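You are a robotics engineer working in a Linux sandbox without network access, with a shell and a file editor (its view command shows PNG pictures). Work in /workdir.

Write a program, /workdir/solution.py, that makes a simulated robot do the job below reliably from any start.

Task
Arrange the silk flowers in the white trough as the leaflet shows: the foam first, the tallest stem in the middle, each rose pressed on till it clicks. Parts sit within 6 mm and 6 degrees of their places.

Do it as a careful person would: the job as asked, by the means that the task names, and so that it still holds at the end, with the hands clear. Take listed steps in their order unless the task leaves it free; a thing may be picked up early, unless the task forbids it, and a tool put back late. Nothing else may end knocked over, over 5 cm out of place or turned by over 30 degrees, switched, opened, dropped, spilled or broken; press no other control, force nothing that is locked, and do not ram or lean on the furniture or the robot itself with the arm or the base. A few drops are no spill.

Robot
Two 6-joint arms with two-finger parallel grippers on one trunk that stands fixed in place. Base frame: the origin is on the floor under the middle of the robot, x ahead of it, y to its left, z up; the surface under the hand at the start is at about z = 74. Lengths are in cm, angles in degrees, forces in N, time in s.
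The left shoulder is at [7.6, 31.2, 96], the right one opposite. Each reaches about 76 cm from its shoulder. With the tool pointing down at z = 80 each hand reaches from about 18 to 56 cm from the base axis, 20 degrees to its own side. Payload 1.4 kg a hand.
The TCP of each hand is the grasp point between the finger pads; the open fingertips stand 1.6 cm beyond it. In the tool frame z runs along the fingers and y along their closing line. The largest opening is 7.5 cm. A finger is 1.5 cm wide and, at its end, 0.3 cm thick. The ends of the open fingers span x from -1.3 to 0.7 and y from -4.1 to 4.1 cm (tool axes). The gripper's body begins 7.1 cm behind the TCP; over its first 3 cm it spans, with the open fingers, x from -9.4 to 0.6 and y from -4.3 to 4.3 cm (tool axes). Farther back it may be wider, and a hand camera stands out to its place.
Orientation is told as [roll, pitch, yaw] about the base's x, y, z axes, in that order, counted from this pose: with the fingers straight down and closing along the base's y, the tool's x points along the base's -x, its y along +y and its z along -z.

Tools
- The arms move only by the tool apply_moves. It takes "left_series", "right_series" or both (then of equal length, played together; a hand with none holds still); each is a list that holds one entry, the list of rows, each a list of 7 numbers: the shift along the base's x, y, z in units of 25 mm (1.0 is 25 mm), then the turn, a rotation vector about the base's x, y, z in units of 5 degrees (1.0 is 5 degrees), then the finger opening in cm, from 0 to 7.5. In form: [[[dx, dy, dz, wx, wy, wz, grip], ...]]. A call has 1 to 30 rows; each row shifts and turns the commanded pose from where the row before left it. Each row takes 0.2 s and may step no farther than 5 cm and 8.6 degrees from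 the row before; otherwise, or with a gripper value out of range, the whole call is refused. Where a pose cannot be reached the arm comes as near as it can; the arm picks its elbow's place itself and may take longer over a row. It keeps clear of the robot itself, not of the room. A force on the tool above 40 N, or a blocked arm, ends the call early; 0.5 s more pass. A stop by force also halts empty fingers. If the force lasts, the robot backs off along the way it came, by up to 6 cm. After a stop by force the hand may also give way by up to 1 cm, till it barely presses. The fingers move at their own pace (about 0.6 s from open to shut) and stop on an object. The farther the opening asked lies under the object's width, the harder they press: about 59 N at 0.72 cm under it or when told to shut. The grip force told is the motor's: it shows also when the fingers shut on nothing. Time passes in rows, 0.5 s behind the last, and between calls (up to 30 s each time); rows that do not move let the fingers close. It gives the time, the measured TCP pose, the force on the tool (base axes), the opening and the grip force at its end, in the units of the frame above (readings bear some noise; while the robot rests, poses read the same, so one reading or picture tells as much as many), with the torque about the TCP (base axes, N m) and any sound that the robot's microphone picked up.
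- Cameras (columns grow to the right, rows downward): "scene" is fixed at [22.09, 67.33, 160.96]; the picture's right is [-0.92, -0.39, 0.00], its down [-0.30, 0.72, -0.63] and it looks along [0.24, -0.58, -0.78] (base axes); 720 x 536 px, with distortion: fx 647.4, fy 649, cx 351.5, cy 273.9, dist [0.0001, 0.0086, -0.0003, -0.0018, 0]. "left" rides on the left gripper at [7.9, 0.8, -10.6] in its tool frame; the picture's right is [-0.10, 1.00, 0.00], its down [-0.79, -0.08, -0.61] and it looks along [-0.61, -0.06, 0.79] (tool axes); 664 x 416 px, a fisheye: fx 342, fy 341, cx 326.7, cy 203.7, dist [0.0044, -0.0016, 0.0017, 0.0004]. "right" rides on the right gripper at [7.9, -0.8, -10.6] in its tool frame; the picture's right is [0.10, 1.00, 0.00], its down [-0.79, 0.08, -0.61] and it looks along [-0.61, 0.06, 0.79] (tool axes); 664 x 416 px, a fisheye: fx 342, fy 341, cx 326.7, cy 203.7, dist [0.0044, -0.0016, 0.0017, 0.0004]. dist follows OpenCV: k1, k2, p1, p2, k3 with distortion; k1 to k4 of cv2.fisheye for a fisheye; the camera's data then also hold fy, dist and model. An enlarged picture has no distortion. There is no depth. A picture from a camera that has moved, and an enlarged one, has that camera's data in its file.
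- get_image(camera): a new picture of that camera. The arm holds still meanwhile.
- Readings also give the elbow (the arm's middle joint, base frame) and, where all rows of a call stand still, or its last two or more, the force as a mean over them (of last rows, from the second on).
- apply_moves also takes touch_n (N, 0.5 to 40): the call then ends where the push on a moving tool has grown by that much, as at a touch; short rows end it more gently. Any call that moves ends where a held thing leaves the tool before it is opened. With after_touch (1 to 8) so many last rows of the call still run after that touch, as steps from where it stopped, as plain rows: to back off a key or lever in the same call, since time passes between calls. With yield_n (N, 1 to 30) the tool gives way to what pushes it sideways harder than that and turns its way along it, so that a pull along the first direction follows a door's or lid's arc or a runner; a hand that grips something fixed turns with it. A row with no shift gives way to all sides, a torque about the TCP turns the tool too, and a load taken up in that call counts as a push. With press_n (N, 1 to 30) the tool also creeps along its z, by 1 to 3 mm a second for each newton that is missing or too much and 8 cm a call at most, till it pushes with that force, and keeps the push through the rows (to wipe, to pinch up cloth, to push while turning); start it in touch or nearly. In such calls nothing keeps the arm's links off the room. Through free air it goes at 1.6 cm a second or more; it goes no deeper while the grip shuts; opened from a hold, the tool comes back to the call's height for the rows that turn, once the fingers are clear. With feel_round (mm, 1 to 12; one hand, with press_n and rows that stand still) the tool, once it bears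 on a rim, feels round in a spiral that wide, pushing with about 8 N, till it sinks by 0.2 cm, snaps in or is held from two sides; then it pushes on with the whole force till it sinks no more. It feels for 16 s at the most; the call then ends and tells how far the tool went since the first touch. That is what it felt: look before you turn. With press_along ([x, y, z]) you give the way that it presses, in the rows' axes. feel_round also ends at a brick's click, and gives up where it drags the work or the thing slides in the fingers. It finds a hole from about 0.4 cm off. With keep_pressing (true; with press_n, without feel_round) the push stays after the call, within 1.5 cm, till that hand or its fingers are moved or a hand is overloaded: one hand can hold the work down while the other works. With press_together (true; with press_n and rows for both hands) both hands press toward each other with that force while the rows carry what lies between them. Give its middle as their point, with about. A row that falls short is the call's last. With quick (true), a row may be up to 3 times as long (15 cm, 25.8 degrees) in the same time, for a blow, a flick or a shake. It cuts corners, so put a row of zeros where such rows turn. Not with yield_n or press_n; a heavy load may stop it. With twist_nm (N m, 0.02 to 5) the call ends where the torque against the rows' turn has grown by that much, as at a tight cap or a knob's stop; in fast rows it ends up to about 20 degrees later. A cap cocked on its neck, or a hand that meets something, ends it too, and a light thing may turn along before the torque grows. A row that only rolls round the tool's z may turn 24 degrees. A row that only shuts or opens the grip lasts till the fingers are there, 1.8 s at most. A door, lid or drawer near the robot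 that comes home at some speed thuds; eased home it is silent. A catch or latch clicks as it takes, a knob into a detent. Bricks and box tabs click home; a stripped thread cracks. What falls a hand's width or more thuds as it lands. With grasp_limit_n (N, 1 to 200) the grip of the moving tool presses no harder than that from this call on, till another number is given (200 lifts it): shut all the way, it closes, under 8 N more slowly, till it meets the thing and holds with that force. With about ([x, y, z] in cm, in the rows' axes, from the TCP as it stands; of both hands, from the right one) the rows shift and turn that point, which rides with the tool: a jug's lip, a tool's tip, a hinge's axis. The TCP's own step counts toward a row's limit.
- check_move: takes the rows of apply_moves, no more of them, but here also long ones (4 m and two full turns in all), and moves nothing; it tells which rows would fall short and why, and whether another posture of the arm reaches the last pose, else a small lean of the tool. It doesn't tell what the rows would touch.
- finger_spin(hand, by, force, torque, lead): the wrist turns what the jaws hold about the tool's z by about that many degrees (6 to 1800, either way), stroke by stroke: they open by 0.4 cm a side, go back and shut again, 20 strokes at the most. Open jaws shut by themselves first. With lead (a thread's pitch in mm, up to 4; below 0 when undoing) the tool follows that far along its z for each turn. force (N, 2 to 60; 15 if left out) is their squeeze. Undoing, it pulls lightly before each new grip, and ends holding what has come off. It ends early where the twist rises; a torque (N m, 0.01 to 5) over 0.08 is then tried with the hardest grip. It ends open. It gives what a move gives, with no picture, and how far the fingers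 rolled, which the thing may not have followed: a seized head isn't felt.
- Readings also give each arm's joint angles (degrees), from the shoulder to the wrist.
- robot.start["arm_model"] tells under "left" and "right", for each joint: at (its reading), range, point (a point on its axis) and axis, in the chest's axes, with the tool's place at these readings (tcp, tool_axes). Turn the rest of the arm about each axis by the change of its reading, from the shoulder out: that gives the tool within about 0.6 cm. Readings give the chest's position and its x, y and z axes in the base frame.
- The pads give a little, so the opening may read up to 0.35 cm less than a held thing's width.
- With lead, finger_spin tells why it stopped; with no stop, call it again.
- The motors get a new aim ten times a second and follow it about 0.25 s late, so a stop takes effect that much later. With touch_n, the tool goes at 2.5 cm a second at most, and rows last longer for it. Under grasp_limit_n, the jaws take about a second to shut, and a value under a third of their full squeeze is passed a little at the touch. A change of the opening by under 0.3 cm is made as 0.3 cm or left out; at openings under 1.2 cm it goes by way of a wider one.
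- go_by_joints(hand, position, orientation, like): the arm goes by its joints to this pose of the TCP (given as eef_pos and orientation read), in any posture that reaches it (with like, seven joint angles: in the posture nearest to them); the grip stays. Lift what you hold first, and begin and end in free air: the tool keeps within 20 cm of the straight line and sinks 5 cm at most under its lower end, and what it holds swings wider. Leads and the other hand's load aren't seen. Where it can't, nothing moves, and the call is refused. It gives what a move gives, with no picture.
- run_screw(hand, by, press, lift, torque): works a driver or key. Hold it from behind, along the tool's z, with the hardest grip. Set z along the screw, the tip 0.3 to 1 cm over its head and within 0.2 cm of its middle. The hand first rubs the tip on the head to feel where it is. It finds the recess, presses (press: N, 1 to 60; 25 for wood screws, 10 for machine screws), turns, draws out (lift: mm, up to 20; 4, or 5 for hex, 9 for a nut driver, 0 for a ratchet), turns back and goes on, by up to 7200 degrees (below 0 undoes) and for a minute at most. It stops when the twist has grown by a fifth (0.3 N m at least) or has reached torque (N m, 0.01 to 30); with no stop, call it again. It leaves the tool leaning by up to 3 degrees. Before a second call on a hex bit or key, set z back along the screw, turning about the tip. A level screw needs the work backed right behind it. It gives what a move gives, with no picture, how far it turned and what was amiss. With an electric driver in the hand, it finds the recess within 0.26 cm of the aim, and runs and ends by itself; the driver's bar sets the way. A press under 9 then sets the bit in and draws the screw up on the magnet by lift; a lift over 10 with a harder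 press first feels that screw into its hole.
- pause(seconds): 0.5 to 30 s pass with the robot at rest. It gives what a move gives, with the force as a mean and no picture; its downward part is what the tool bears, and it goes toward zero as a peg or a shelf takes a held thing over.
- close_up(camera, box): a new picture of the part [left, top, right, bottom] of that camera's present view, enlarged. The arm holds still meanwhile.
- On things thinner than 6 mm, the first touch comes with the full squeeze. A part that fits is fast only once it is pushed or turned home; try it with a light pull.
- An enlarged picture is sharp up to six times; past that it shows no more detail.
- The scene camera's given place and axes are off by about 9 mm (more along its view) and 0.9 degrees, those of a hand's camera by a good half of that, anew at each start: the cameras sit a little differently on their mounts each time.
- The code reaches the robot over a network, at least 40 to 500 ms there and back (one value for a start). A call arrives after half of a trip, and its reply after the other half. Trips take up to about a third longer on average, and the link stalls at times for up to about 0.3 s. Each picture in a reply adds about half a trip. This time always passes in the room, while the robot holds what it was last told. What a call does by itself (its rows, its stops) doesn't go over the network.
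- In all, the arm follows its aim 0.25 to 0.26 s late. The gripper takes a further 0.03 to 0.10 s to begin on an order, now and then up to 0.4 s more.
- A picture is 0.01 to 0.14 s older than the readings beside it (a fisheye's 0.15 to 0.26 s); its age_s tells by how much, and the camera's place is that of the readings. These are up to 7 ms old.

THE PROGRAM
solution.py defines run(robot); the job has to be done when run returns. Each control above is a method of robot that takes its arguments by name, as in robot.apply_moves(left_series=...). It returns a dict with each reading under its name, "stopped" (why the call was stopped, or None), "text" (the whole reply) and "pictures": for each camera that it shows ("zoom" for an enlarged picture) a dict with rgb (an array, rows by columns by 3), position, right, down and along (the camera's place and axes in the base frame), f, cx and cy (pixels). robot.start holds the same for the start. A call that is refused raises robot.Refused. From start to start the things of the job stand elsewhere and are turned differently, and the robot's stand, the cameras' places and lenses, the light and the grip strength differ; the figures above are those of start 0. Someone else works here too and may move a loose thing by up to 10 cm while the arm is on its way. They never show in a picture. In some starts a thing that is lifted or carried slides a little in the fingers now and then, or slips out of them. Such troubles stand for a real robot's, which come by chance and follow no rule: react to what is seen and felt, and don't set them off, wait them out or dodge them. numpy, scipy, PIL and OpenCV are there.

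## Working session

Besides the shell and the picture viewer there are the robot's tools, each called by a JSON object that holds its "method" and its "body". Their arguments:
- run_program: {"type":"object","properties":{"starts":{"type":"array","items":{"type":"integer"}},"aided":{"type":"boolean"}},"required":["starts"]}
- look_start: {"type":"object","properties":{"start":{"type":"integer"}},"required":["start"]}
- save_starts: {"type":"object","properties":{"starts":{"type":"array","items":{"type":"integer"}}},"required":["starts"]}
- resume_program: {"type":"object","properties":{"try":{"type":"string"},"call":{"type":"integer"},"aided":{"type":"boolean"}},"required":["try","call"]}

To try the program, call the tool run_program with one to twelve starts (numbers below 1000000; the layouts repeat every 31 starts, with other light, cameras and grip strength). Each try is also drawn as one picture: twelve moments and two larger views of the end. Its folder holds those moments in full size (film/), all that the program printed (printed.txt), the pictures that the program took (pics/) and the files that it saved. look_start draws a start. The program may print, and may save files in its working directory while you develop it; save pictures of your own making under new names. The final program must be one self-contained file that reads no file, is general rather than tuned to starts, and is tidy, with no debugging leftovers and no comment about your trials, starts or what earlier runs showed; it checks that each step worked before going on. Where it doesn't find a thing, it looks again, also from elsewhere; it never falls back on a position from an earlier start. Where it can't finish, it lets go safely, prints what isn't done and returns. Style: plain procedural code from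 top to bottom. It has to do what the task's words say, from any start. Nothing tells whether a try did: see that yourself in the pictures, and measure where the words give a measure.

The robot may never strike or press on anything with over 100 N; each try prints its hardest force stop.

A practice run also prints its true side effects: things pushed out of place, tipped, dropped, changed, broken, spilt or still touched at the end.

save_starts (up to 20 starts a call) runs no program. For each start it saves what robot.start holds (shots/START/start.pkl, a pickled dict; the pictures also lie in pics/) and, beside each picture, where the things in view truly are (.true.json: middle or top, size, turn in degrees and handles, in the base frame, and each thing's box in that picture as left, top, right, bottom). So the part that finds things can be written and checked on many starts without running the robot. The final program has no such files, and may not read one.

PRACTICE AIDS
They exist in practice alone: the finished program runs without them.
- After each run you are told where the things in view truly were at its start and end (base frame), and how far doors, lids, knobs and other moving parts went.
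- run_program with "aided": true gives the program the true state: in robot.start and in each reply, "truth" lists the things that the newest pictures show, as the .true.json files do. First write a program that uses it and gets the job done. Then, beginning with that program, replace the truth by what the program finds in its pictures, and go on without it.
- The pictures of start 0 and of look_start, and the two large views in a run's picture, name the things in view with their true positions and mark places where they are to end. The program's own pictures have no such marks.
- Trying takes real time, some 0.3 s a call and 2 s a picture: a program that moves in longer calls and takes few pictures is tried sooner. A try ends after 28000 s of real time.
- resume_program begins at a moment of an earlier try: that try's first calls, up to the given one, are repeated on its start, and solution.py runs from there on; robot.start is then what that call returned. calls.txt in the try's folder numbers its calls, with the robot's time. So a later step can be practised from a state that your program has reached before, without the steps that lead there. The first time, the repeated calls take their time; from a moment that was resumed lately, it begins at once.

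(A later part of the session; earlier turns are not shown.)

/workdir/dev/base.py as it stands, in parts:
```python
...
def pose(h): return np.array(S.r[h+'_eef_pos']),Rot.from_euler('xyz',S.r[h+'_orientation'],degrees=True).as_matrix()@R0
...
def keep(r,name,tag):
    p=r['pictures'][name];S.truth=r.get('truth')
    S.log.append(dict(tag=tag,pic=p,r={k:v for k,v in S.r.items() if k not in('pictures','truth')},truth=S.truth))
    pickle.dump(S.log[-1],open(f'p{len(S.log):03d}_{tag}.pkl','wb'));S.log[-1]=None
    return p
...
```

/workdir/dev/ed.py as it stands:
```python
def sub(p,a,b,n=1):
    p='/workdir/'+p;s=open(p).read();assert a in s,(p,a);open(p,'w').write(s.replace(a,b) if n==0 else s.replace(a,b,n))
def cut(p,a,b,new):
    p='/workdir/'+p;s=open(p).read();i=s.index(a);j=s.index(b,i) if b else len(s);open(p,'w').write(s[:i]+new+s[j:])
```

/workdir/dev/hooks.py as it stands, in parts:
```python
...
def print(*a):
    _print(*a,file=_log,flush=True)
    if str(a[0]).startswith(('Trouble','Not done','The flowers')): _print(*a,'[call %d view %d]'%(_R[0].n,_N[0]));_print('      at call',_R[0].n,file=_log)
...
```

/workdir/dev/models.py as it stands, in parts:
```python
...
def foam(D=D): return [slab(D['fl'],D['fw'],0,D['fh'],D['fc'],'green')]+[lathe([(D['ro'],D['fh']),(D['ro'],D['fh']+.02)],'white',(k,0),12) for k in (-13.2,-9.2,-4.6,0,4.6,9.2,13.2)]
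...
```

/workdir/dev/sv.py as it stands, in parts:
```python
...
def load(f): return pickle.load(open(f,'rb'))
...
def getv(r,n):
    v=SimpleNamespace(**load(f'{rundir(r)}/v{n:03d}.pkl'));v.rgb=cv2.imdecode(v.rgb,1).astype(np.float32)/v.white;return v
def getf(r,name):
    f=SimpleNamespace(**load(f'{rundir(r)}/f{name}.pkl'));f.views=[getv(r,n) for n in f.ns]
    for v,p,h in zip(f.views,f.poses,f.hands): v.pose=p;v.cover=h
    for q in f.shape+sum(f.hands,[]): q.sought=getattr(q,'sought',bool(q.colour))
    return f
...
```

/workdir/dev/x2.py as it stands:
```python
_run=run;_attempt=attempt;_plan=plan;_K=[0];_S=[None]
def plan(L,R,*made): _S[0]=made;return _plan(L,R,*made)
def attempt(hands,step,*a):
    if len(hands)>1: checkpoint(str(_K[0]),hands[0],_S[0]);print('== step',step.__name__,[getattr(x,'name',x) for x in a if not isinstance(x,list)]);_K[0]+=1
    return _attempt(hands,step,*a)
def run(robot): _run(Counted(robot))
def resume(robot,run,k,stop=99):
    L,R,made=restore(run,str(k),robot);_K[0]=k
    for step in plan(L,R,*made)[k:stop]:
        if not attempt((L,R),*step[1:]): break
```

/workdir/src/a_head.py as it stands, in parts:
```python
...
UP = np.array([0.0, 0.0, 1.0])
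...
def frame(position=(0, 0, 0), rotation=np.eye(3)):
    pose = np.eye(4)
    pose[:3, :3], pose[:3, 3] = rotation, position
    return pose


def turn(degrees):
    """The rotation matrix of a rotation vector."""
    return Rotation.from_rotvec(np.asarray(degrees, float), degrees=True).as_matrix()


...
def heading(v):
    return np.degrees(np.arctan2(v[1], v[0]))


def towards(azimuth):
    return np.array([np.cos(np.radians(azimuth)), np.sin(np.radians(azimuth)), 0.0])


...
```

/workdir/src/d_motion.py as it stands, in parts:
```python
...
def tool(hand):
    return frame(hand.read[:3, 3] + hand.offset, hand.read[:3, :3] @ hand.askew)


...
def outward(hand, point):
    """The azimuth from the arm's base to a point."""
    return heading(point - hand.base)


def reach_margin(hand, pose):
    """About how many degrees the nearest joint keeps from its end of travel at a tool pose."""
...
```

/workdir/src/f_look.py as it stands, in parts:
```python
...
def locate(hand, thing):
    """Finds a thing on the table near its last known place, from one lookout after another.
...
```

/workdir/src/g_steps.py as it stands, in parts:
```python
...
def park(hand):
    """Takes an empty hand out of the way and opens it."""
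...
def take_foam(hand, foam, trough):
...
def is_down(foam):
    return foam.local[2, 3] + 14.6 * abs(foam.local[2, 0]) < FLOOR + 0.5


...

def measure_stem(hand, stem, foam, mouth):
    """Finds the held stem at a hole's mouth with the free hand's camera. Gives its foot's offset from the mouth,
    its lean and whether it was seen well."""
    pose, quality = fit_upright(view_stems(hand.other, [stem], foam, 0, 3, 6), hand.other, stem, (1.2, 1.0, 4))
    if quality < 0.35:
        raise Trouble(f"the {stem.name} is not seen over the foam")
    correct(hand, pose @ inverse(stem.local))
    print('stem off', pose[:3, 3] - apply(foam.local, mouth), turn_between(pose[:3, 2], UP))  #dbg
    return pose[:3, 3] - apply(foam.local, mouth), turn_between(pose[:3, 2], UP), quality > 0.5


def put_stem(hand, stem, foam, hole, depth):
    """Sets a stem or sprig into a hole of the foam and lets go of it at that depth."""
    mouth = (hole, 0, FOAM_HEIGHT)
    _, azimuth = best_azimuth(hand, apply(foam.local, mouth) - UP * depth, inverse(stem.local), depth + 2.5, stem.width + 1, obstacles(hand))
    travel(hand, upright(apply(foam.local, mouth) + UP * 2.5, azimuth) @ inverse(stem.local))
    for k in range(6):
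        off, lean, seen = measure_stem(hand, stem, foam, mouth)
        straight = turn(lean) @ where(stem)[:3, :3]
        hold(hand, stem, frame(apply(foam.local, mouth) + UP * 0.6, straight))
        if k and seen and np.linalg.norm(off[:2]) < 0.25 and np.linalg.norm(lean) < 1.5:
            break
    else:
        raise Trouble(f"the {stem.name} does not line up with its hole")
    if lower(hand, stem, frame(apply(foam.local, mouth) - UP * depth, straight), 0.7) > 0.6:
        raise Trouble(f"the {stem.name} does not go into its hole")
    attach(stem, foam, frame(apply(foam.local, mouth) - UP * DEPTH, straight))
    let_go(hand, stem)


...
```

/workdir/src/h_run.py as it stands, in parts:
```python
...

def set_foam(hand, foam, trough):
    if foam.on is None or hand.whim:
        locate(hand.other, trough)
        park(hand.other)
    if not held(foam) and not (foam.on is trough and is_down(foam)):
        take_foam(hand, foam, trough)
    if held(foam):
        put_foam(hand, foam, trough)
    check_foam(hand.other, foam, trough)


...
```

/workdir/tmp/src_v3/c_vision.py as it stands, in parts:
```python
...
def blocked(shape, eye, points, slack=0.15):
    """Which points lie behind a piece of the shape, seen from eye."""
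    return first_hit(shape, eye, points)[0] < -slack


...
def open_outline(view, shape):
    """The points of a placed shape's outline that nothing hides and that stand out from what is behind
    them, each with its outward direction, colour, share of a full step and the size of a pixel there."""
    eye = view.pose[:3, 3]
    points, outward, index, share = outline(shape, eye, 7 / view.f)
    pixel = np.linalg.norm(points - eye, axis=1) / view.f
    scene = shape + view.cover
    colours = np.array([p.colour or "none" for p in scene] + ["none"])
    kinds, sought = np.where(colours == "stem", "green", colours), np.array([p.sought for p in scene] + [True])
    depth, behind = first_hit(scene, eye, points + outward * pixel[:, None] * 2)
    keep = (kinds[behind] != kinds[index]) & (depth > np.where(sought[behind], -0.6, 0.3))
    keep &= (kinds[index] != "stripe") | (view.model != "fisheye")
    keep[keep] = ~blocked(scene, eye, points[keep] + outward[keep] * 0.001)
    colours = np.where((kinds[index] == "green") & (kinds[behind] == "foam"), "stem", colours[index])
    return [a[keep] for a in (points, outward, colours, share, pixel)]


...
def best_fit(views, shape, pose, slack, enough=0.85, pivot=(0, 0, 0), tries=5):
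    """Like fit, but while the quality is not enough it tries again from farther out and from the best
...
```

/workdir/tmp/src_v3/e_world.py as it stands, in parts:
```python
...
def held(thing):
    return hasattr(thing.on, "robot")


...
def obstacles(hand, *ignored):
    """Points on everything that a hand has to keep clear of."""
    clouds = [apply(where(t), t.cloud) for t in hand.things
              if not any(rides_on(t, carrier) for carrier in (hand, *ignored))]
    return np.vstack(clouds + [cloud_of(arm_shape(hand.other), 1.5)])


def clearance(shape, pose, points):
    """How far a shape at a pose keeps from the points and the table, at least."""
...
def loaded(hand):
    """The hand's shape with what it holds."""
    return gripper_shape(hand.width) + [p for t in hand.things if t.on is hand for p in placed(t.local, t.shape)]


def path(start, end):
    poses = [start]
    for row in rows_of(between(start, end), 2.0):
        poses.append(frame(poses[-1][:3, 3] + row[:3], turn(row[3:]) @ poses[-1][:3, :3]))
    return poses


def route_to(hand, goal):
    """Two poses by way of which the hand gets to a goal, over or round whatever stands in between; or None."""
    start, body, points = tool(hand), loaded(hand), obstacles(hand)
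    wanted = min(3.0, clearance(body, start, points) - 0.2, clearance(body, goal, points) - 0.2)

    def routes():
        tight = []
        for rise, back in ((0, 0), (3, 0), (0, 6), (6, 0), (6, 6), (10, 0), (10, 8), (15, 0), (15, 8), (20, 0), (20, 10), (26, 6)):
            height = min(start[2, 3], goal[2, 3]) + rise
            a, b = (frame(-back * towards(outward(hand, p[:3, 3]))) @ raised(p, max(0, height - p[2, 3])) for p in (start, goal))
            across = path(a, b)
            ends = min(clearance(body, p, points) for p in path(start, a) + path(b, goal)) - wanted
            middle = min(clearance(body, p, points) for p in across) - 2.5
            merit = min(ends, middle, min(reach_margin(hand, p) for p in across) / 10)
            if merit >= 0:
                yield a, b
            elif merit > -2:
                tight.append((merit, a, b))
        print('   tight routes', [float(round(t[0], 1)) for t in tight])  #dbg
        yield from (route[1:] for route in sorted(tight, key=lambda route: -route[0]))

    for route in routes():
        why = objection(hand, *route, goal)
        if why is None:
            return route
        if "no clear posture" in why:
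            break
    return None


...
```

{"method": "run_program", "body": {"starts": [11,12,13,14]}}

```text
start 11: the program ran to its end; ended at 1369 s after 1008 calls; force stops 0; side effects: none; picture: runs/038_start11/film.png
truly, at the start (base frame, cm): white trough middle [49.7, 4.1, 76.9], turned -90.0 degrees; foam block middle [36.7, 5.6, 77.3], turned -93.0 degrees; short stem middle [54.4, 41.7, 80.7], turned -84.0 degrees; medium stem middle [58.7, 46.0, 82.5], turned -84.0 degrees; tall stem middle [60.8, 31.0, 84.3], turned -84.0 degrees; medium stem middle [59.9, 38.5, 82.5], turned -84.0 degrees; short stem middle [55.1, 34.3, 80.7], turned -84.0 degrees; leaf sprig middle [49.1, 45.1, 81.8], turned -84.0 degrees; leaf sprig middle [50.7, 30.2, 81.8], turned -84.0 degrees; blue silk rose middle [45.2, -33.4, 77.4], turned -99.0 degrees; white silk rose middle [52.1, -38.0, 77.4], turned -99.0 degrees; pink silk rose middle [46.2, -26.5, 77.4], turned -99.0 degrees; white silk rose middle [54.2, -24.2, 77.4], turned -99.0 degrees; blue silk rose middle [53.1, -31.1, 77.4], turned -99.0 degrees; flower head stand middle [49.2, -30.5, 75.1], turned -99.0 degrees; stem stand middle [55.2, 38.1, 76.1], turned -84.0 degrees
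truly, at the end (base frame, cm): white trough middle [49.7, 4.1, 76.9], turned -90.0 degrees; foam block middle [49.7, 4.0, 78.0], turned -90.0 degrees; short stem middle [49.6, 13.2, 83.1], turned -180.0 degrees; medium stem middle [49.6, 8.6, 84.9], turned -123.0 degrees; tall stem middle [49.6, 4.0, 86.7], turned -117.0 degrees; medium stem middle [49.6, -0.7, 84.9], turned -81.0 degrees; short stem middle [49.6, -5.2, 83.1], turned -34.0 degrees; leaf sprig middle [49.8, 17.2, 84.2], turned -50.0 degrees; leaf sprig middle [49.8, -9.1, 84.2], turned -139.0 degrees; blue silk rose middle [49.6, -5.2, 89.6], turned -41.0 degrees; white silk rose middle [49.6, 8.6, 93.2], turned -89.0 degrees; pink silk rose middle [49.6, 4.0, 96.8], turned -68.0 degrees; white silk rose middle [49.5, -0.9, 93.2], turned -59.0 degrees; blue silk rose middle [49.6, 13.2, 89.6], turned -60.0 degrees; flower head stand middle [49.1, -30.5, 75.1], turned -98.0 degrees; stem stand middle [55.2, 38.0, 76.1], turned -84.0 degrees
The flowers are arranged. [call 1008 view 176]

start 12: the program ran to its end; ended at 344 s after 295 calls; force stops 0; side effects: sf stem4 is still touched; picture: runs/038_start12/film.png
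truly, at the start (base frame, cm): white trough middle [49.7, 4.1, 76.9], turned -90.0 degrees; foam block middle [36.7, 5.4, 77.3], turned -86.0 degrees; short stem middle [51.7, 44.1, 80.7], turned -122.0 degrees; medium stem middle [57.7, 44.7, 82.5], turned -122.0 degrees; tall stem middle [50.0, 31.7, 84.3], turned -122.0 degrees; medium stem middle [54.0, 38.1, 82.5], turned -122.0 degrees; short stem middle [47.6, 37.7, 80.7], turned -122.0 degrees; leaf sprig middle [49.6, 49.9, 81.8], turned -122.0 degrees; leaf sprig middle [41.6, 37.3, 81.8], turned -122.0 degrees; blue silk rose middle [50.5, -34.0, 77.4], turned -98.0 degrees; white silk rose middle [57.5, -38.5, 77.4], turned -98.0 degrees; pink silk rose middle [51.4, -27.1, 77.4], turned -98.0 degrees; white silk rose middle [59.3, -24.6, 77.4], turned -98.0 degrees; blue silk rose middle [58.4, -31.5, 77.4], turned -98.0 degrees; stem stand middle [50.1, 40.6, 76.1], turned -122.0 degrees; flower head stand middle [54.4, -31.0, 75.1], turned -98.0 degrees
truly, at the end (base frame, cm): white trough middle [49.7, 4.1, 76.9], turned -90.0 degrees; foam block middle [49.6, 4.1, 78.0], turned -90.0 degrees; short stem middle [51.7, 44.0, 80.7], turned -122.0 degrees; medium stem middle [49.8, 8.8, 84.9], turned -148.0 degrees; tall stem middle [49.9, 4.2, 86.7], turned -149.0 degrees; medium stem middle [49.6, -0.7, 84.9], turned -136.0 degrees; short stem middle [40.2, 37.1, 100.3], turned -123.0 degrees; leaf sprig middle [49.6, 50.0, 81.8], turned -122.0 degrees; leaf sprig middle [41.6, 37.4, 81.8], turned -122.0 degrees; blue silk rose middle [50.5, -34.0, 77.4], turned -98.0 degrees; white silk rose middle [57.5, -38.5, 77.4], turned -98.0 degrees; pink silk rose middle [51.4, -27.1, 77.4], turned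 -98.0 degrees; white silk rose middle [59.3, -24.6, 77.4], turned -98.0 degrees; blue silk rose middle [58.4, -31.5, 77.4], turned -98.0 degrees; stem stand middle [50.1, 40.6, 76.1], turned -122.0 degrees; flower head stand middle [54.4, -31.0, 75.1], turned -98.0 degrees
Trouble: the left hand does not get to where it should. [call 264 view 45]
Trouble: the left hand finds no free way. [call 274 view 46]
Trouble: the left hand finds no free way. [call 284 view 47]
Trouble: the left hand finds no free way. [call 294 view 48]
Not done: short stem, short stem, blue rose, blue rose, white rose, white rose, pink rose, leaf sprig, leaf sprig, last look. [call 295 view 48]

start 13: the program ran to its end; ended at 1154 s after 975 calls; force stops 0; side effects: none; picture: runs/038_start13/film.png
truly, at the start (base frame, cm): white trough middle [49.7, 4.1, 76.9], turned -90.0 degrees; foam block middle [36.8, 3.3, 77.3], turned -94.0 degrees; short stem middle [55.8, 38.1, 80.7], turned -106.0 degrees; medium stem middle [61.4, 40.4, 82.5], turned -106.0 degrees; tall stem middle [57.8, 25.7, 84.3], turned -106.0 degrees; medium stem middle [59.8, 33.0, 82.5], turned -106.0 degrees; short stem middle [53.7, 30.8, 80.7], turned -106.0 degrees; leaf sprig middle [52.1, 43.1, 81.8], turned -106.0 degrees; leaf sprig middle [48.1, 28.7, 81.8], turned -106.0 degrees; blue silk rose middle [49.4, -28.7, 77.4], turned -106.0 degrees; white silk rose middle [55.7, -34.1, 77.4], turned -106.0 degrees; pink silk rose middle [51.4, -21.9, 77.4], turned -106.0 degrees; white silk rose middle [59.6, -20.7, 77.4], turned -106.0 degrees; blue silk rose middle [57.6, -27.4, 77.4], turned -106.0 degrees; flower head stand middle [53.8, -26.3, 75.1], turned -106.0 degrees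; stem stand middle [55.2, 34.3, 76.1], turned -106.0 degrees
truly, at the end (base frame, cm): white trough middle [49.7, 4.1, 76.9], turned -90.0 degrees; foam block middle [49.7, 4.1, 78.0], turned -90.0 degrees; short stem middle [49.6, 13.2, 83.1], turned -151.0 degrees; medium stem middle [49.8, 8.6, 84.9], turned -144.0 degrees; tall stem middle [49.7, 4.1, 86.7], turned -134.0 degrees; medium stem middle [49.7, -0.6, 84.9], turned -80.0 degrees; short stem middle [49.7, -5.1, 83.1], turned -42.0 degrees; leaf sprig middle [49.8, 17.1, 84.2], turned -65.0 degrees; leaf sprig middle [49.7, -9.3, 84.2], turned -161.0 degrees; blue silk rose middle [49.7, -5.1, 89.6], turned -57.0 degrees; white silk rose middle [50.1, 8.5, 93.2], turned -53.0 degrees; pink silk rose middle [49.7, 4.1, 96.8], turned -78.0 degrees; white silk rose middle [49.7, -0.6, 93.2], turned -60.0 degrees; blue silk rose middle [49.6, 13.2, 89.6], turned -36.0 degrees; flower head stand middle [53.5, -26.3, 75.1], turned -106.0 degrees; stem stand middle [55.1, 34.3, 76.1], turned -106.0 degrees
Trouble: the leaf sprig does not line up with its hole. [call 925 view 160]
The flowers are arranged. [call 975 view 169]

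start 14: the program ran to its end; ended at 1174 s after 981 calls; force stops 0; side effects: none; picture: runs/038_start14/film.png
truly, at the start (base frame, cm): white trough middle [49.7, 4.1, 76.9], turned -90.0 degrees; foam block middle [38.3, -1.8, 77.3], turned -86.0 degrees; short stem middle [55.2, 38.6, 80.7], turned -106.0 degrees; medium stem middle [60.8, 40.9, 82.5], turned -106.0 degrees; tall stem middle [57.3, 26.3, 84.3], turned -106.0 degrees; medium stem middle [59.3, 33.5, 82.5], turned -106.0 degrees; short stem middle [53.2, 31.3, 80.7], turned -106.0 degrees; leaf sprig middle [51.6, 43.6, 81.8], turned -106.0 degrees; leaf sprig middle [47.6, 29.2, 81.8], turned -106.0 degrees; blue silk rose middle [49.2, -34.2, 77.4], turned -84.0 degrees; white silk rose middle [57.0, -36.9, 77.4], turned -84.0 degrees; pink silk rose middle [48.5, -27.3, 77.4], turned -84.0 degrees; white silk rose middle [55.6, -23.0, 77.4], turned -84.0 degrees; blue silk rose middle [56.3, -30.0, 77.4], turned -84.0 degrees; flower head stand middle [52.3, -30.4, 75.1], turned -84.0 degrees; stem stand middle [54.7, 34.8, 76.1], turned -106.0 degrees
truly, at the end (base frame, cm): white trough middle [49.7, 4.1, 76.9], turned -90.0 degrees; foam block middle [49.7, 4.0, 78.0], turned -90.0 degrees; short stem middle [49.6, 13.3, 83.1], turned -152.0 degrees; medium stem middle [49.8, 8.8, 84.9], turned -146.0 degrees; tall stem middle [49.7, 4.0, 86.7], turned -135.0 degrees; medium stem middle [49.5, -0.6, 84.9], turned -80.0 degrees; short stem middle [49.5, -5.1, 83.1], turned -42.0 degrees; leaf sprig middle [49.5, 17.3, 84.2], turned -68.0 degrees; leaf sprig middle [49.8, -9.1, 84.2], turned -158.0 degrees; blue silk rose middle [49.3, -4.8, 89.6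], turned -42.0 degrees; white silk rose middle [50.0, 8.9, 93.2], turned -23.0 degrees; pink silk rose middle [49.7, 4.0, 96.8], turned -43.0 degrees; white silk rose middle [49.4, -0.6, 93.2], turned -63.0 degrees; blue silk rose middle [49.4, 13.4, 89.6], turned -81.0 degrees; flower head stand middle [52.0, -30.5, 75.1], turned -84.0 degrees; stem stand middle [54.6, 34.8, 76.1], turned -105.0 degrees
Trouble: the foam is not where it was. [call 31 view 10]
The flowers are arranged. [call 981 view 174]
```

```bash
cd /workdir; echo 14; sed -n 18,42p runs/038_start14/log.txt | cut -c1-150; echo 12; grep -B22 -A8 -m1 "Trouble" runs/038_start12/log.txt | cut -c1-220; echo 13;  grep -B200 -A60 -m1 "Trouble" runs/038_start13/log.txt | grep -v "^   " | tail -32 | cut -c1-150
```

```text
14
colours [1 3 2 4 0] [1. 1. 1. 1. 1.]
== checkpoint 1 call 16 t 15.4
== step set_foam ['left', 'foam', 'trough']
   look right [38. 50. 37.] cost 1.3 0
   fit [7] 5 white q 0.98 [50.1   4.6  74.21] moved [-0.6   1.1   0.21] [-0.1  1.  -0.2] 0.0s
   anchor right trough [ 1.14  0.21 -0.16] none
   look left [-43.  50.  37.] cost 0.8 0
   fit [8] 8 foam q 0.48 [38.11  1.84 74.13] moved [-0.84  1.11  0.13] [ 0.3 -2.2  5.5] 0.1s
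   fit [8] 8 foam q 0.91 [38.61 -2.55 74.18] moved [ 0.02 -0.17  0.35] [-0.7  1.4 -0.6] 0.0s
   anchor left foam [ 1.44 -3.33  6.15] none
   look left [-45.  52.  42.] cost 1.8 0
   fit [9] 8 foam q 0.91 [38.31 -2.33 74.01] moved [-0.02 -0.13  0.01] [-0.1  0.1  0.1] 0.0s
   anchor left foam [-0.08 -0.04  0.12] 0.0
   fit [10] 8 foam q 0.09 [38.17 -2.23 73.58] moved [-0.15 -0.22 -0.42] [ 0.  -0.7 -0.2] 0.1s
   fit [10] 8 foam q 0.68 [40.47  7.71 74.6 ] moved [-0.95  0.14  0.28] [ 1.8  0.  -1.5] 0.4s
Trouble: the foam is not where it was.
      at call 31
   look right [38. 54. 37.] cost 1.3 0
   fit [11] 5 white q 0.61 [50.03  4.25 73.97] moved [-0.05 -0.11 -0.03] [ 0.7 -0.1  0. ] 0.1s
   fit [11] 5 white q 0.65 [50.71  4.42 73.16] moved [ 0.03 -1.1   1.05] [ 1.8 -0.2 -1. ] 0.3s
   look right [39. 51. 42.] cost 1.5 0
   fit [12] 5 white q 0.55 [50.12  4.09 73.94] moved [ 0.12 -0.03 -0.06] [ 0.1 -0.1 -0. ] 0.1s
   fit [12] 5 white q 0.54 [50.71  4.33 73.16] moved [-0.02 -1.16  0.43] [ 0.5  0.3 -0.5] 0.3s
   look right [67. 52. 40.] cost 2.5 0
   fit [13] 5 white q 0.97 [50.05  4.12 73.33] moved [ 0.09 -0.09 -0.67] [ 1.1 -1.  -0.3] 0.0s
12
   fit [41] 19 foam q 0.98 [50.16  4.22 74.67] moved [0.09 0.16 0.  ] [-0.   0.  -0.2] 0.1s
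   anchor right foam [0.05 0.06 0.05] 0.0
   fit [40, 41] 3 stem q 1.00 [50.14  8.98 81.94] moved [0.02 0.16 0.02] [-0. -0. -0.] 0.1s
stem off [0.06 0.06 0.65] [ 0.28 -0.02  0.  ]
lower -0.11 0.06 283.4 [50.24  8.98 90.57] [2.5, -49.7, -27.5] F [-1.2, 0.0, 0.4] w 1.22 51.1 off [-0.12 -0.34  1.68] ask [ 0.4 -5.1 -1.4]  
   look right [60. 28. 34.] cost 2.0 0
   fit [42] 22 foam q 1.00 [49.96  4.29 74.65] moved [ 0.03 -0.05 -0.02] [ 0.1  0.1 -0.1] 0.1s
   anchor right foam [-0.03  0.   -0.02] 0.0
   look right [25. 28. 38.] cost 3.0 0
   fit [43] 22 foam q 0.99 [49.89  4.27 74.7 ] moved [ 0.05 -0.12  0.03] [-0.   0.1 -0. ] 0.1s
   anchor right foam [-0.14 -0.22 -0.21] 0.1
   fit [42, 43] 3 stem q 0.97 [50.07  8.92 77.7 ] moved [-0.    0.01 -0.04] [-1.8  0.6 -0. ] 0.1s
in foam medium stem [-4.61 -0.    3.03] lean [-1.3 -1.4] yaw 64.9 q 0.97
== checkpoint 5 call 248 t 290.6
== step set_stem ['left', 'short stem', 'foam', 9.2]
   look left [11. 50. 37.] cost 0.2 0
   fit [44] 18 wood q 0.97 [50.82 39.17 74.04] moved [-0.05 -0.1   0.04] [-0.1  0.2  0.4] 0.0s
   anchor left stem stand [-0.08  0.    0.16] 0.0
   fit [45] 62 stem q 0.96 [46.8  36.68 75.67] moved [-0.01  1.35  0.37] [5.2 0.2 0. ] 0.2s
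shut 311.4 [48.05 36.43 84.44] [15.0, -49.9, 68.2] F [0.01, -0.57, 0.66] w 1.24 50.2 off [ 0.62 -0.98  0.73] ask [ 6.6 -4.3 -6.6]  
   tight routes [-1.4, -0.5, -0.7]
   ! short 264 apply_moves ['left hand out of reach, approached as far as the arm can: row 6 (row 6: joint 4 at its end (1 is at the shoulder); short by 0.7 cm']
Trouble: the left hand does not get to where it should.
      at call 264
   look right [37. 48. 37.] cost 1.8 0
   fit [46] 22 foam q 0.95 [49.81  4.34 74.58] moved [-0.03 -0.19 -0.09] [-0.  -0.1  0.1] 0.1s
   anchor right foam [-0.17  0.06  0.12] 0.0
   tight routes [-1.1, -0.5, -0.5, -1.4]
   ! short 271 check_move ['left hand : row 1, 2 (row 1: joint 4 at its end (1 is at the shoulder); short by 5.0 cm and 0.0 degrees; another posture of the ar']
   ! short 272 check_move ['left hand : row 1, 2 (row 1: joint 4 at its end (1 is at the shoulder); short by 3.1 cm and 0.0 degrees; another posture of the ar']
   ! short 273 check_move ['left hand : row 1 (row 1: joint 4 at its end (1 is at the shoulder); short by 3.1 cm and 0.0 degrees; another posture of the arm)']
13
in foam tall stem [-0.02  0.08  2.94] lean [ 0.5 -0.1] yaw 59.5 q 0.99
in foam tall stem [-0.03  0.07  2.94] lean [ 0.4 -0.1] yaw 59.5 q 0.99
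== checkpoint 12 call 791 t 939.0
== step set_stem ['left', 'leaf sprig', 'foam', 13.2]
shut 959.8 [48.2  28.73 87.27] [0.0, -47.9, -2.0] F [-0.14, -0.18, 0.07] w 1.8 56.2 off [ 0.48  0.38 -0.45] ask [ 0.   2.7 -0.1]  
stem off [0.51 0.9  2.81] [-3.08 -1.11  0.  ]
stem off [-0.27 -0.22  0.6 ] [ 0.49 -0.89  0.  ]
stem off [0.02 0.05 0.51] [-0.06 -0.02  0.  ]
lower -0.06 0.56 1001.0 [49.96 -9.35 91.6 ] [0.6, -49.7, -54.9] F [-1.5, 0.5, -0.1] w 1.79 55.7 off [ 0.9   0.48 -0.84] ask [1.6 4.8 0.7]  
in foam leaf sprig [13.32 -0.09  2.64] lean [-0.3 -0.3] yaw 33.8 q 0.94
== checkpoint 13 call 850 t 1008.2
== step set_stem ['left', 'leaf sprig', 'foam', -13.2]
shut 1029.0 [51.97 43.35 87.26] [-0.1, -38.0, 16.0] F [-0.77, -0.41, -0.03] w 1.87 55.7 off [ 0.2  -0.2  -0.42] ask [-0.1  3.   0. ]  
stem off [-0.61  0.03  3.21] [ 0.36 -1.1   0.  ]
stem off [-0.12 -4.11 -0.3 ] [-0.27 -0.93  0.  ]
stem off [ 0.11 -3.94  0.52] [ 0.22 -0.13  0.  ]
stem off [ 0.09 -3.95  0.29] [ 0.36 -0.43  0.  ]
stem off [-0.14 -4.11  0.  ] [-0.36 -1.2   0.  ]
stem off [-0.09 -4.12  1.  ] [ 0.08 -0.57  0.  ]
Trouble: the leaf sprig does not line up with its hole.
stem off [-0.13 -0.19  3.05] [-0.05  0.08  0.  ]
stem off [0.09 0.21 0.57] [ 0.09 -0.25  0.  ]
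lower 0.06 0.21 1132.2 [49.94 17.26 91.71] [-3.0, -39.4, 55.2] F [-0.8, -0.3, 0.5] w 1.84 55.7 off [ 0.25  0.79 -0.38] ask [-1.8  4.3  1.2]  
in foam leaf sprig [-13.1   0.1   3. ] lean [ 0.1 -0. ] yaw 143.3 q 0.88
== checkpoint 14 call 964 t 1139.9
== step look_over ['left', 'right', 'foam']
in foam tall stem [-0.07  0.09  2.94] lean [0.3 0.1] yaw 59.5 q 0.97
in foam medium stem [ 4.64 -0.02  2.93] lean [0.2 0.1] yaw 111.6 q 0.93
in foam medium stem [-4.6  -0.01  2.94] lean [-1.3  0.7] yaw 64.4 q 0.99
in foam short stem [9.17 0.1  2.93] lean [0.8 0.2] yaw 100.8 q 0.94
in foam short stem [-9.16  0.    2.91] lean [ 0.5 -0. ] yaw 69.9 q 0.99
The flowers are arranged.
```

```bash
cd /workdir; grep "! short" runs/038_start12/log.txt | cut -c1-300 | head -3; python3 - <<'E'
exec(open('/workdir/dev/sv.py').read().split("if __name__")[0])
n,N,L,st=load('/workdir/runs/038_start12/cp_5.pkl')
for k in (44,45,46): 
    v=getv('038_start12',k);print(k,v.hand,v.joints,v.tool[:3,3])
print(L.reply['text'][:900])
am=load('/workdir/shots/12/start.pkl')['arm_model']['left'];print(am['range'])
E
python3 - <<'E'
import cv2,numpy as np,glob
fs=sorted(glob.glob('/workdir/runs/038_start12/film/*'));print(fs[-3:])
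cv2.imwrite('/workdir/tmp/a.png',np.hstack([cv2.imread(f) for f in fs[-2:]]))
E
```

```text
   ! short 264 apply_moves ['left hand out of reach, approached as far as the arm can: row 6 (row 6: joint 4 at its end (1 is at the shoulder); short by 0.7 cm']
   ! short 271 check_move ['left hand : row 1, 2 (row 1: joint 4 at its end (1 is at the shoulder); short by 5.0 cm and 0.0 degrees; another posture of the ar']
   ! short 272 check_move ['left hand : row 1, 2 (row 1: joint 4 at its end (1 is at the shoulder); short by 3.1 cm and 0.0 degrees; another posture of the ar']
44 left [-11.4, 9.1, 0.0, 98.1, 59.1, 88.5, 0.8] [38.23 35.94 96.84]
45 left [9.1, 37.0, 0.0, 88.2, 58.1, 140.3, 88.5] [47.42 32.61 87.56]
46 right [40.1, 22.1, 0.0, 77.5, 58.4, 91.4, 3.1] [38.31 -3.06 98.22]
time_s: 290.6
left_eef_pos: [46.85, 10.83, 91.55]
left_orientation: [2.6, -50.0, -27.8]
left_force: [0.3, -0.7, -1.1]
left_mean force: [0.92, 0.09, -0.24]
left_wrist_torque: [0.01, -0.04, -0.03]
left_width: 3.22
left_gripper_force: 0.1
left_joint angles: [25.6, 11.2, 0.0, 119.8, -1.0, 91.0, -1.4]
left_elbow: [12.41, 26.89, 121.91]
right_eef_pos: [31.02, 0.68, 101.76]
right_orientation: [2.3, -41.1, 23.8]
right_force: [-0.4, -1.7, -0.2]
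right_mean force: [-1.03, -1.67, -1.13]
right_wrist_torque: [0.02, 0.01, -0.01]
right_width: 7.5
right_gripper_force: 0.0
right_joint angles: [55.8, 2.0, 0.0, 100.3, 40.2, 108.3, 24.8]
right_elbow: [7.59, -27.61, 122.41]
right joints allow a turn about the tool's z of: [90.0, -150.0]
chest position: [-0.01, -0.02, 95.99]
chest axes: [[1.0, 0.0, 0.0], [0.0, 1.0, 0.0], [0.0, 0.0, 1.0]]
[[-148.0, 173.0], [-88.0, 118.0], [0.0, 0.0], [2.0, 175.0], [-88.0, 88.0], [2.0, 178.0], [-118.0, 118.0]]
['/workdir/runs/038_start12/film/09_243s.png', '/workdir/runs/038_start12/film/10_285s.png', '/workdir/runs/038_start12/film/11_344s.png']
```

View /workdir/tmp/a.png

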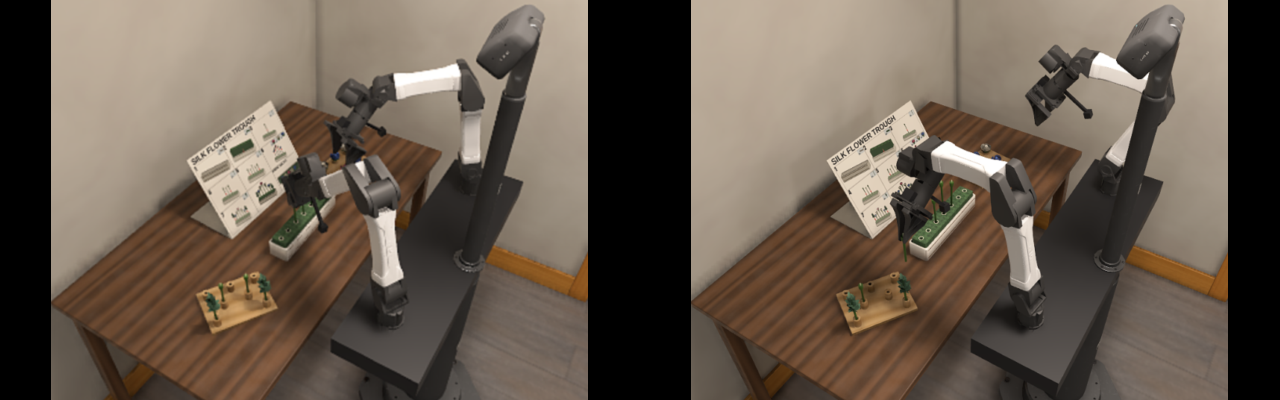

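```bash
cd /workdir; python3 - <<'E'
exec(open('/workdir/dev/ed.py').read())
cut('src/e_world.py',"def route_to","    for route in routes():",'''def clear_of(hand, pose, height, back, unwind):
    """A pose taken up to a height, back towards the arm's base, and by a share round to the arm's own direction."""
    azimuth = outward(hand, pose[:3, 3])
    swing = (azimuth - heading(pose[:3, 1]) + 90 + 180) % 360 - 180
    shift = UP * max(0, height - pose[2, 3]) - back * towards(azimuth)
    return frame(pose[:3, 3] + shift, turn(UP * swing * unwind) @ pose[:3, :3])


def route_to(hand, goal):
    """Two poses by way of which the hand gets to a goal, over or round whatever stands in between; or None."""
    start, body, points = tool(hand), loaded(hand), obstacles(hand)
    wanted = min(3.0, clearance(body, start, points) - 0.2, clearance(body, goal, points) - 0.2)
    supple = min(8, reach_margin(hand, start) - 1, reach_margin(hand, goal) - 1)
    ways = [(rise, back, unwind) for rise in (0, 3, 6, 10, 15, 20, 26) for back in (0, 7) for unwind in (0, 0.6)]

    def routes():
        tight = []
        for rise, back, unwind in sorted(ways, key=lambda way: way[0] + 0.6 * way[1] + 12 * way[2]):
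            a, b = (clear_of(hand, p, min(start[2, 3], goal[2, 3]) + rise, back, unwind) for p in (start, goal))
            across = path(a, b)
            merit = min(reach_margin(hand, p) - supple for p in across) / 5
            if merit > -2:
                merit = min(merit, min(clearance(body, p, points) for p in across) - 2.5,
                            min(clearance(body, p, points) for p in path(start, a) + path(b, goal)) - wanted)
            if merit >= 0:
                yield a, b
            elif merit > -2:
                tight.append((merit, a, b))
        print('   tight routes', sorted(float(round(t[0], 1)) for t in tight)[::-1][:4])  #dbg
        yield from (route[1:] for route in sorted(tight, key=lambda route: -route[0]))

''')
sub('src/c_vision.py','''    keep[keep] = ~blocked(scene, eye, points[keep] + outward[keep] * 0.001)
''','''    keep[keep] = ~blocked(scene, eye, points[keep] + outward[keep] * 0.001)
    keep[keep] = ~blocked([p for p in view.cover if p.colour == "stem"], eye, points[keep] - outward[keep] * 0.15, -0.3)
''')
g='src/g_steps.py'
sub(g,"def measure_stem(hand, stem, foam, mouth):","def measure_stem(hand, stem, foam, mouth, slack):")
sub(g,"hand.other, stem, (1.2, 1.0, 4))","hand.other, stem, (slack, 1.0, 4))")
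sub(g,'''    for k in range(6):
        off, lean, seen = measure_stem(hand, stem, foam, mouth)''','''    seen = False
    for k in range(6):
        off, lean, seen = measure_stem(hand, stem, foam, mouth, 0.6 if seen else 1.2)''')
h='src/h_run.py'
cut(h,"def set_foam","    if held(foam):",'''def set_foam(hand, foam, trough):
    if foam.on is None:
        locate(hand, foam)
        park(hand)
    locate(hand.other, trough)
    park(hand.other)
    if not held(foam) and not (foam.on is trough and is_down(foam)):
        take_foam(hand, foam, trough)
''')
E
python3 dev/build.py dev/x2.py; python3 - <<'E'
import time
exec(open('/workdir/dev/sv.py').read().split("if __name__")[0])
import glob
fs=sorted(glob.glob('/workdir/runs/038_start13/f15[0-2]_*.pkl'));
for f in fs:
    F=getf('038_start13',os.path.basename(f)[1:-4])
    if F.shape[0].colour=='stem':
        for sl in (1.2,0.6):
            p,q=best_fit(F.views,F.shape,F.guess,(sl,sl)+tuple(F.slack[2:]),*F.a,**F.k);print(f[-12:],F.q,F.pose[:3,3]-F.guess[:3,3],q,p[:3,3]-F.guess[:3,3])
E
python3 dev/why.py 4 0.7 038/13:149,150,151,152
```

```text
3/f150_1.pkl 0.8876470871118176 [-0.81  0.17  0.12] 0.8876470871118176 [-0.81  0.17  0.12]
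3/f150_1.pkl 0.8876470871118176 [-0.81  0.17  0.12] 0.8838927574150477 [-0.82  0.17  0.12]
3/f152_1.pkl 1.0 [-0.12 -4.08 -0.94] 0.7922271760920113 [ 0.09  0.27 -0.07]
3/f152_1.pkl 1.0 [-0.12 -4.08 -0.94] 0.8091065725682124 [ 0.1   0.28 -0.09]
```

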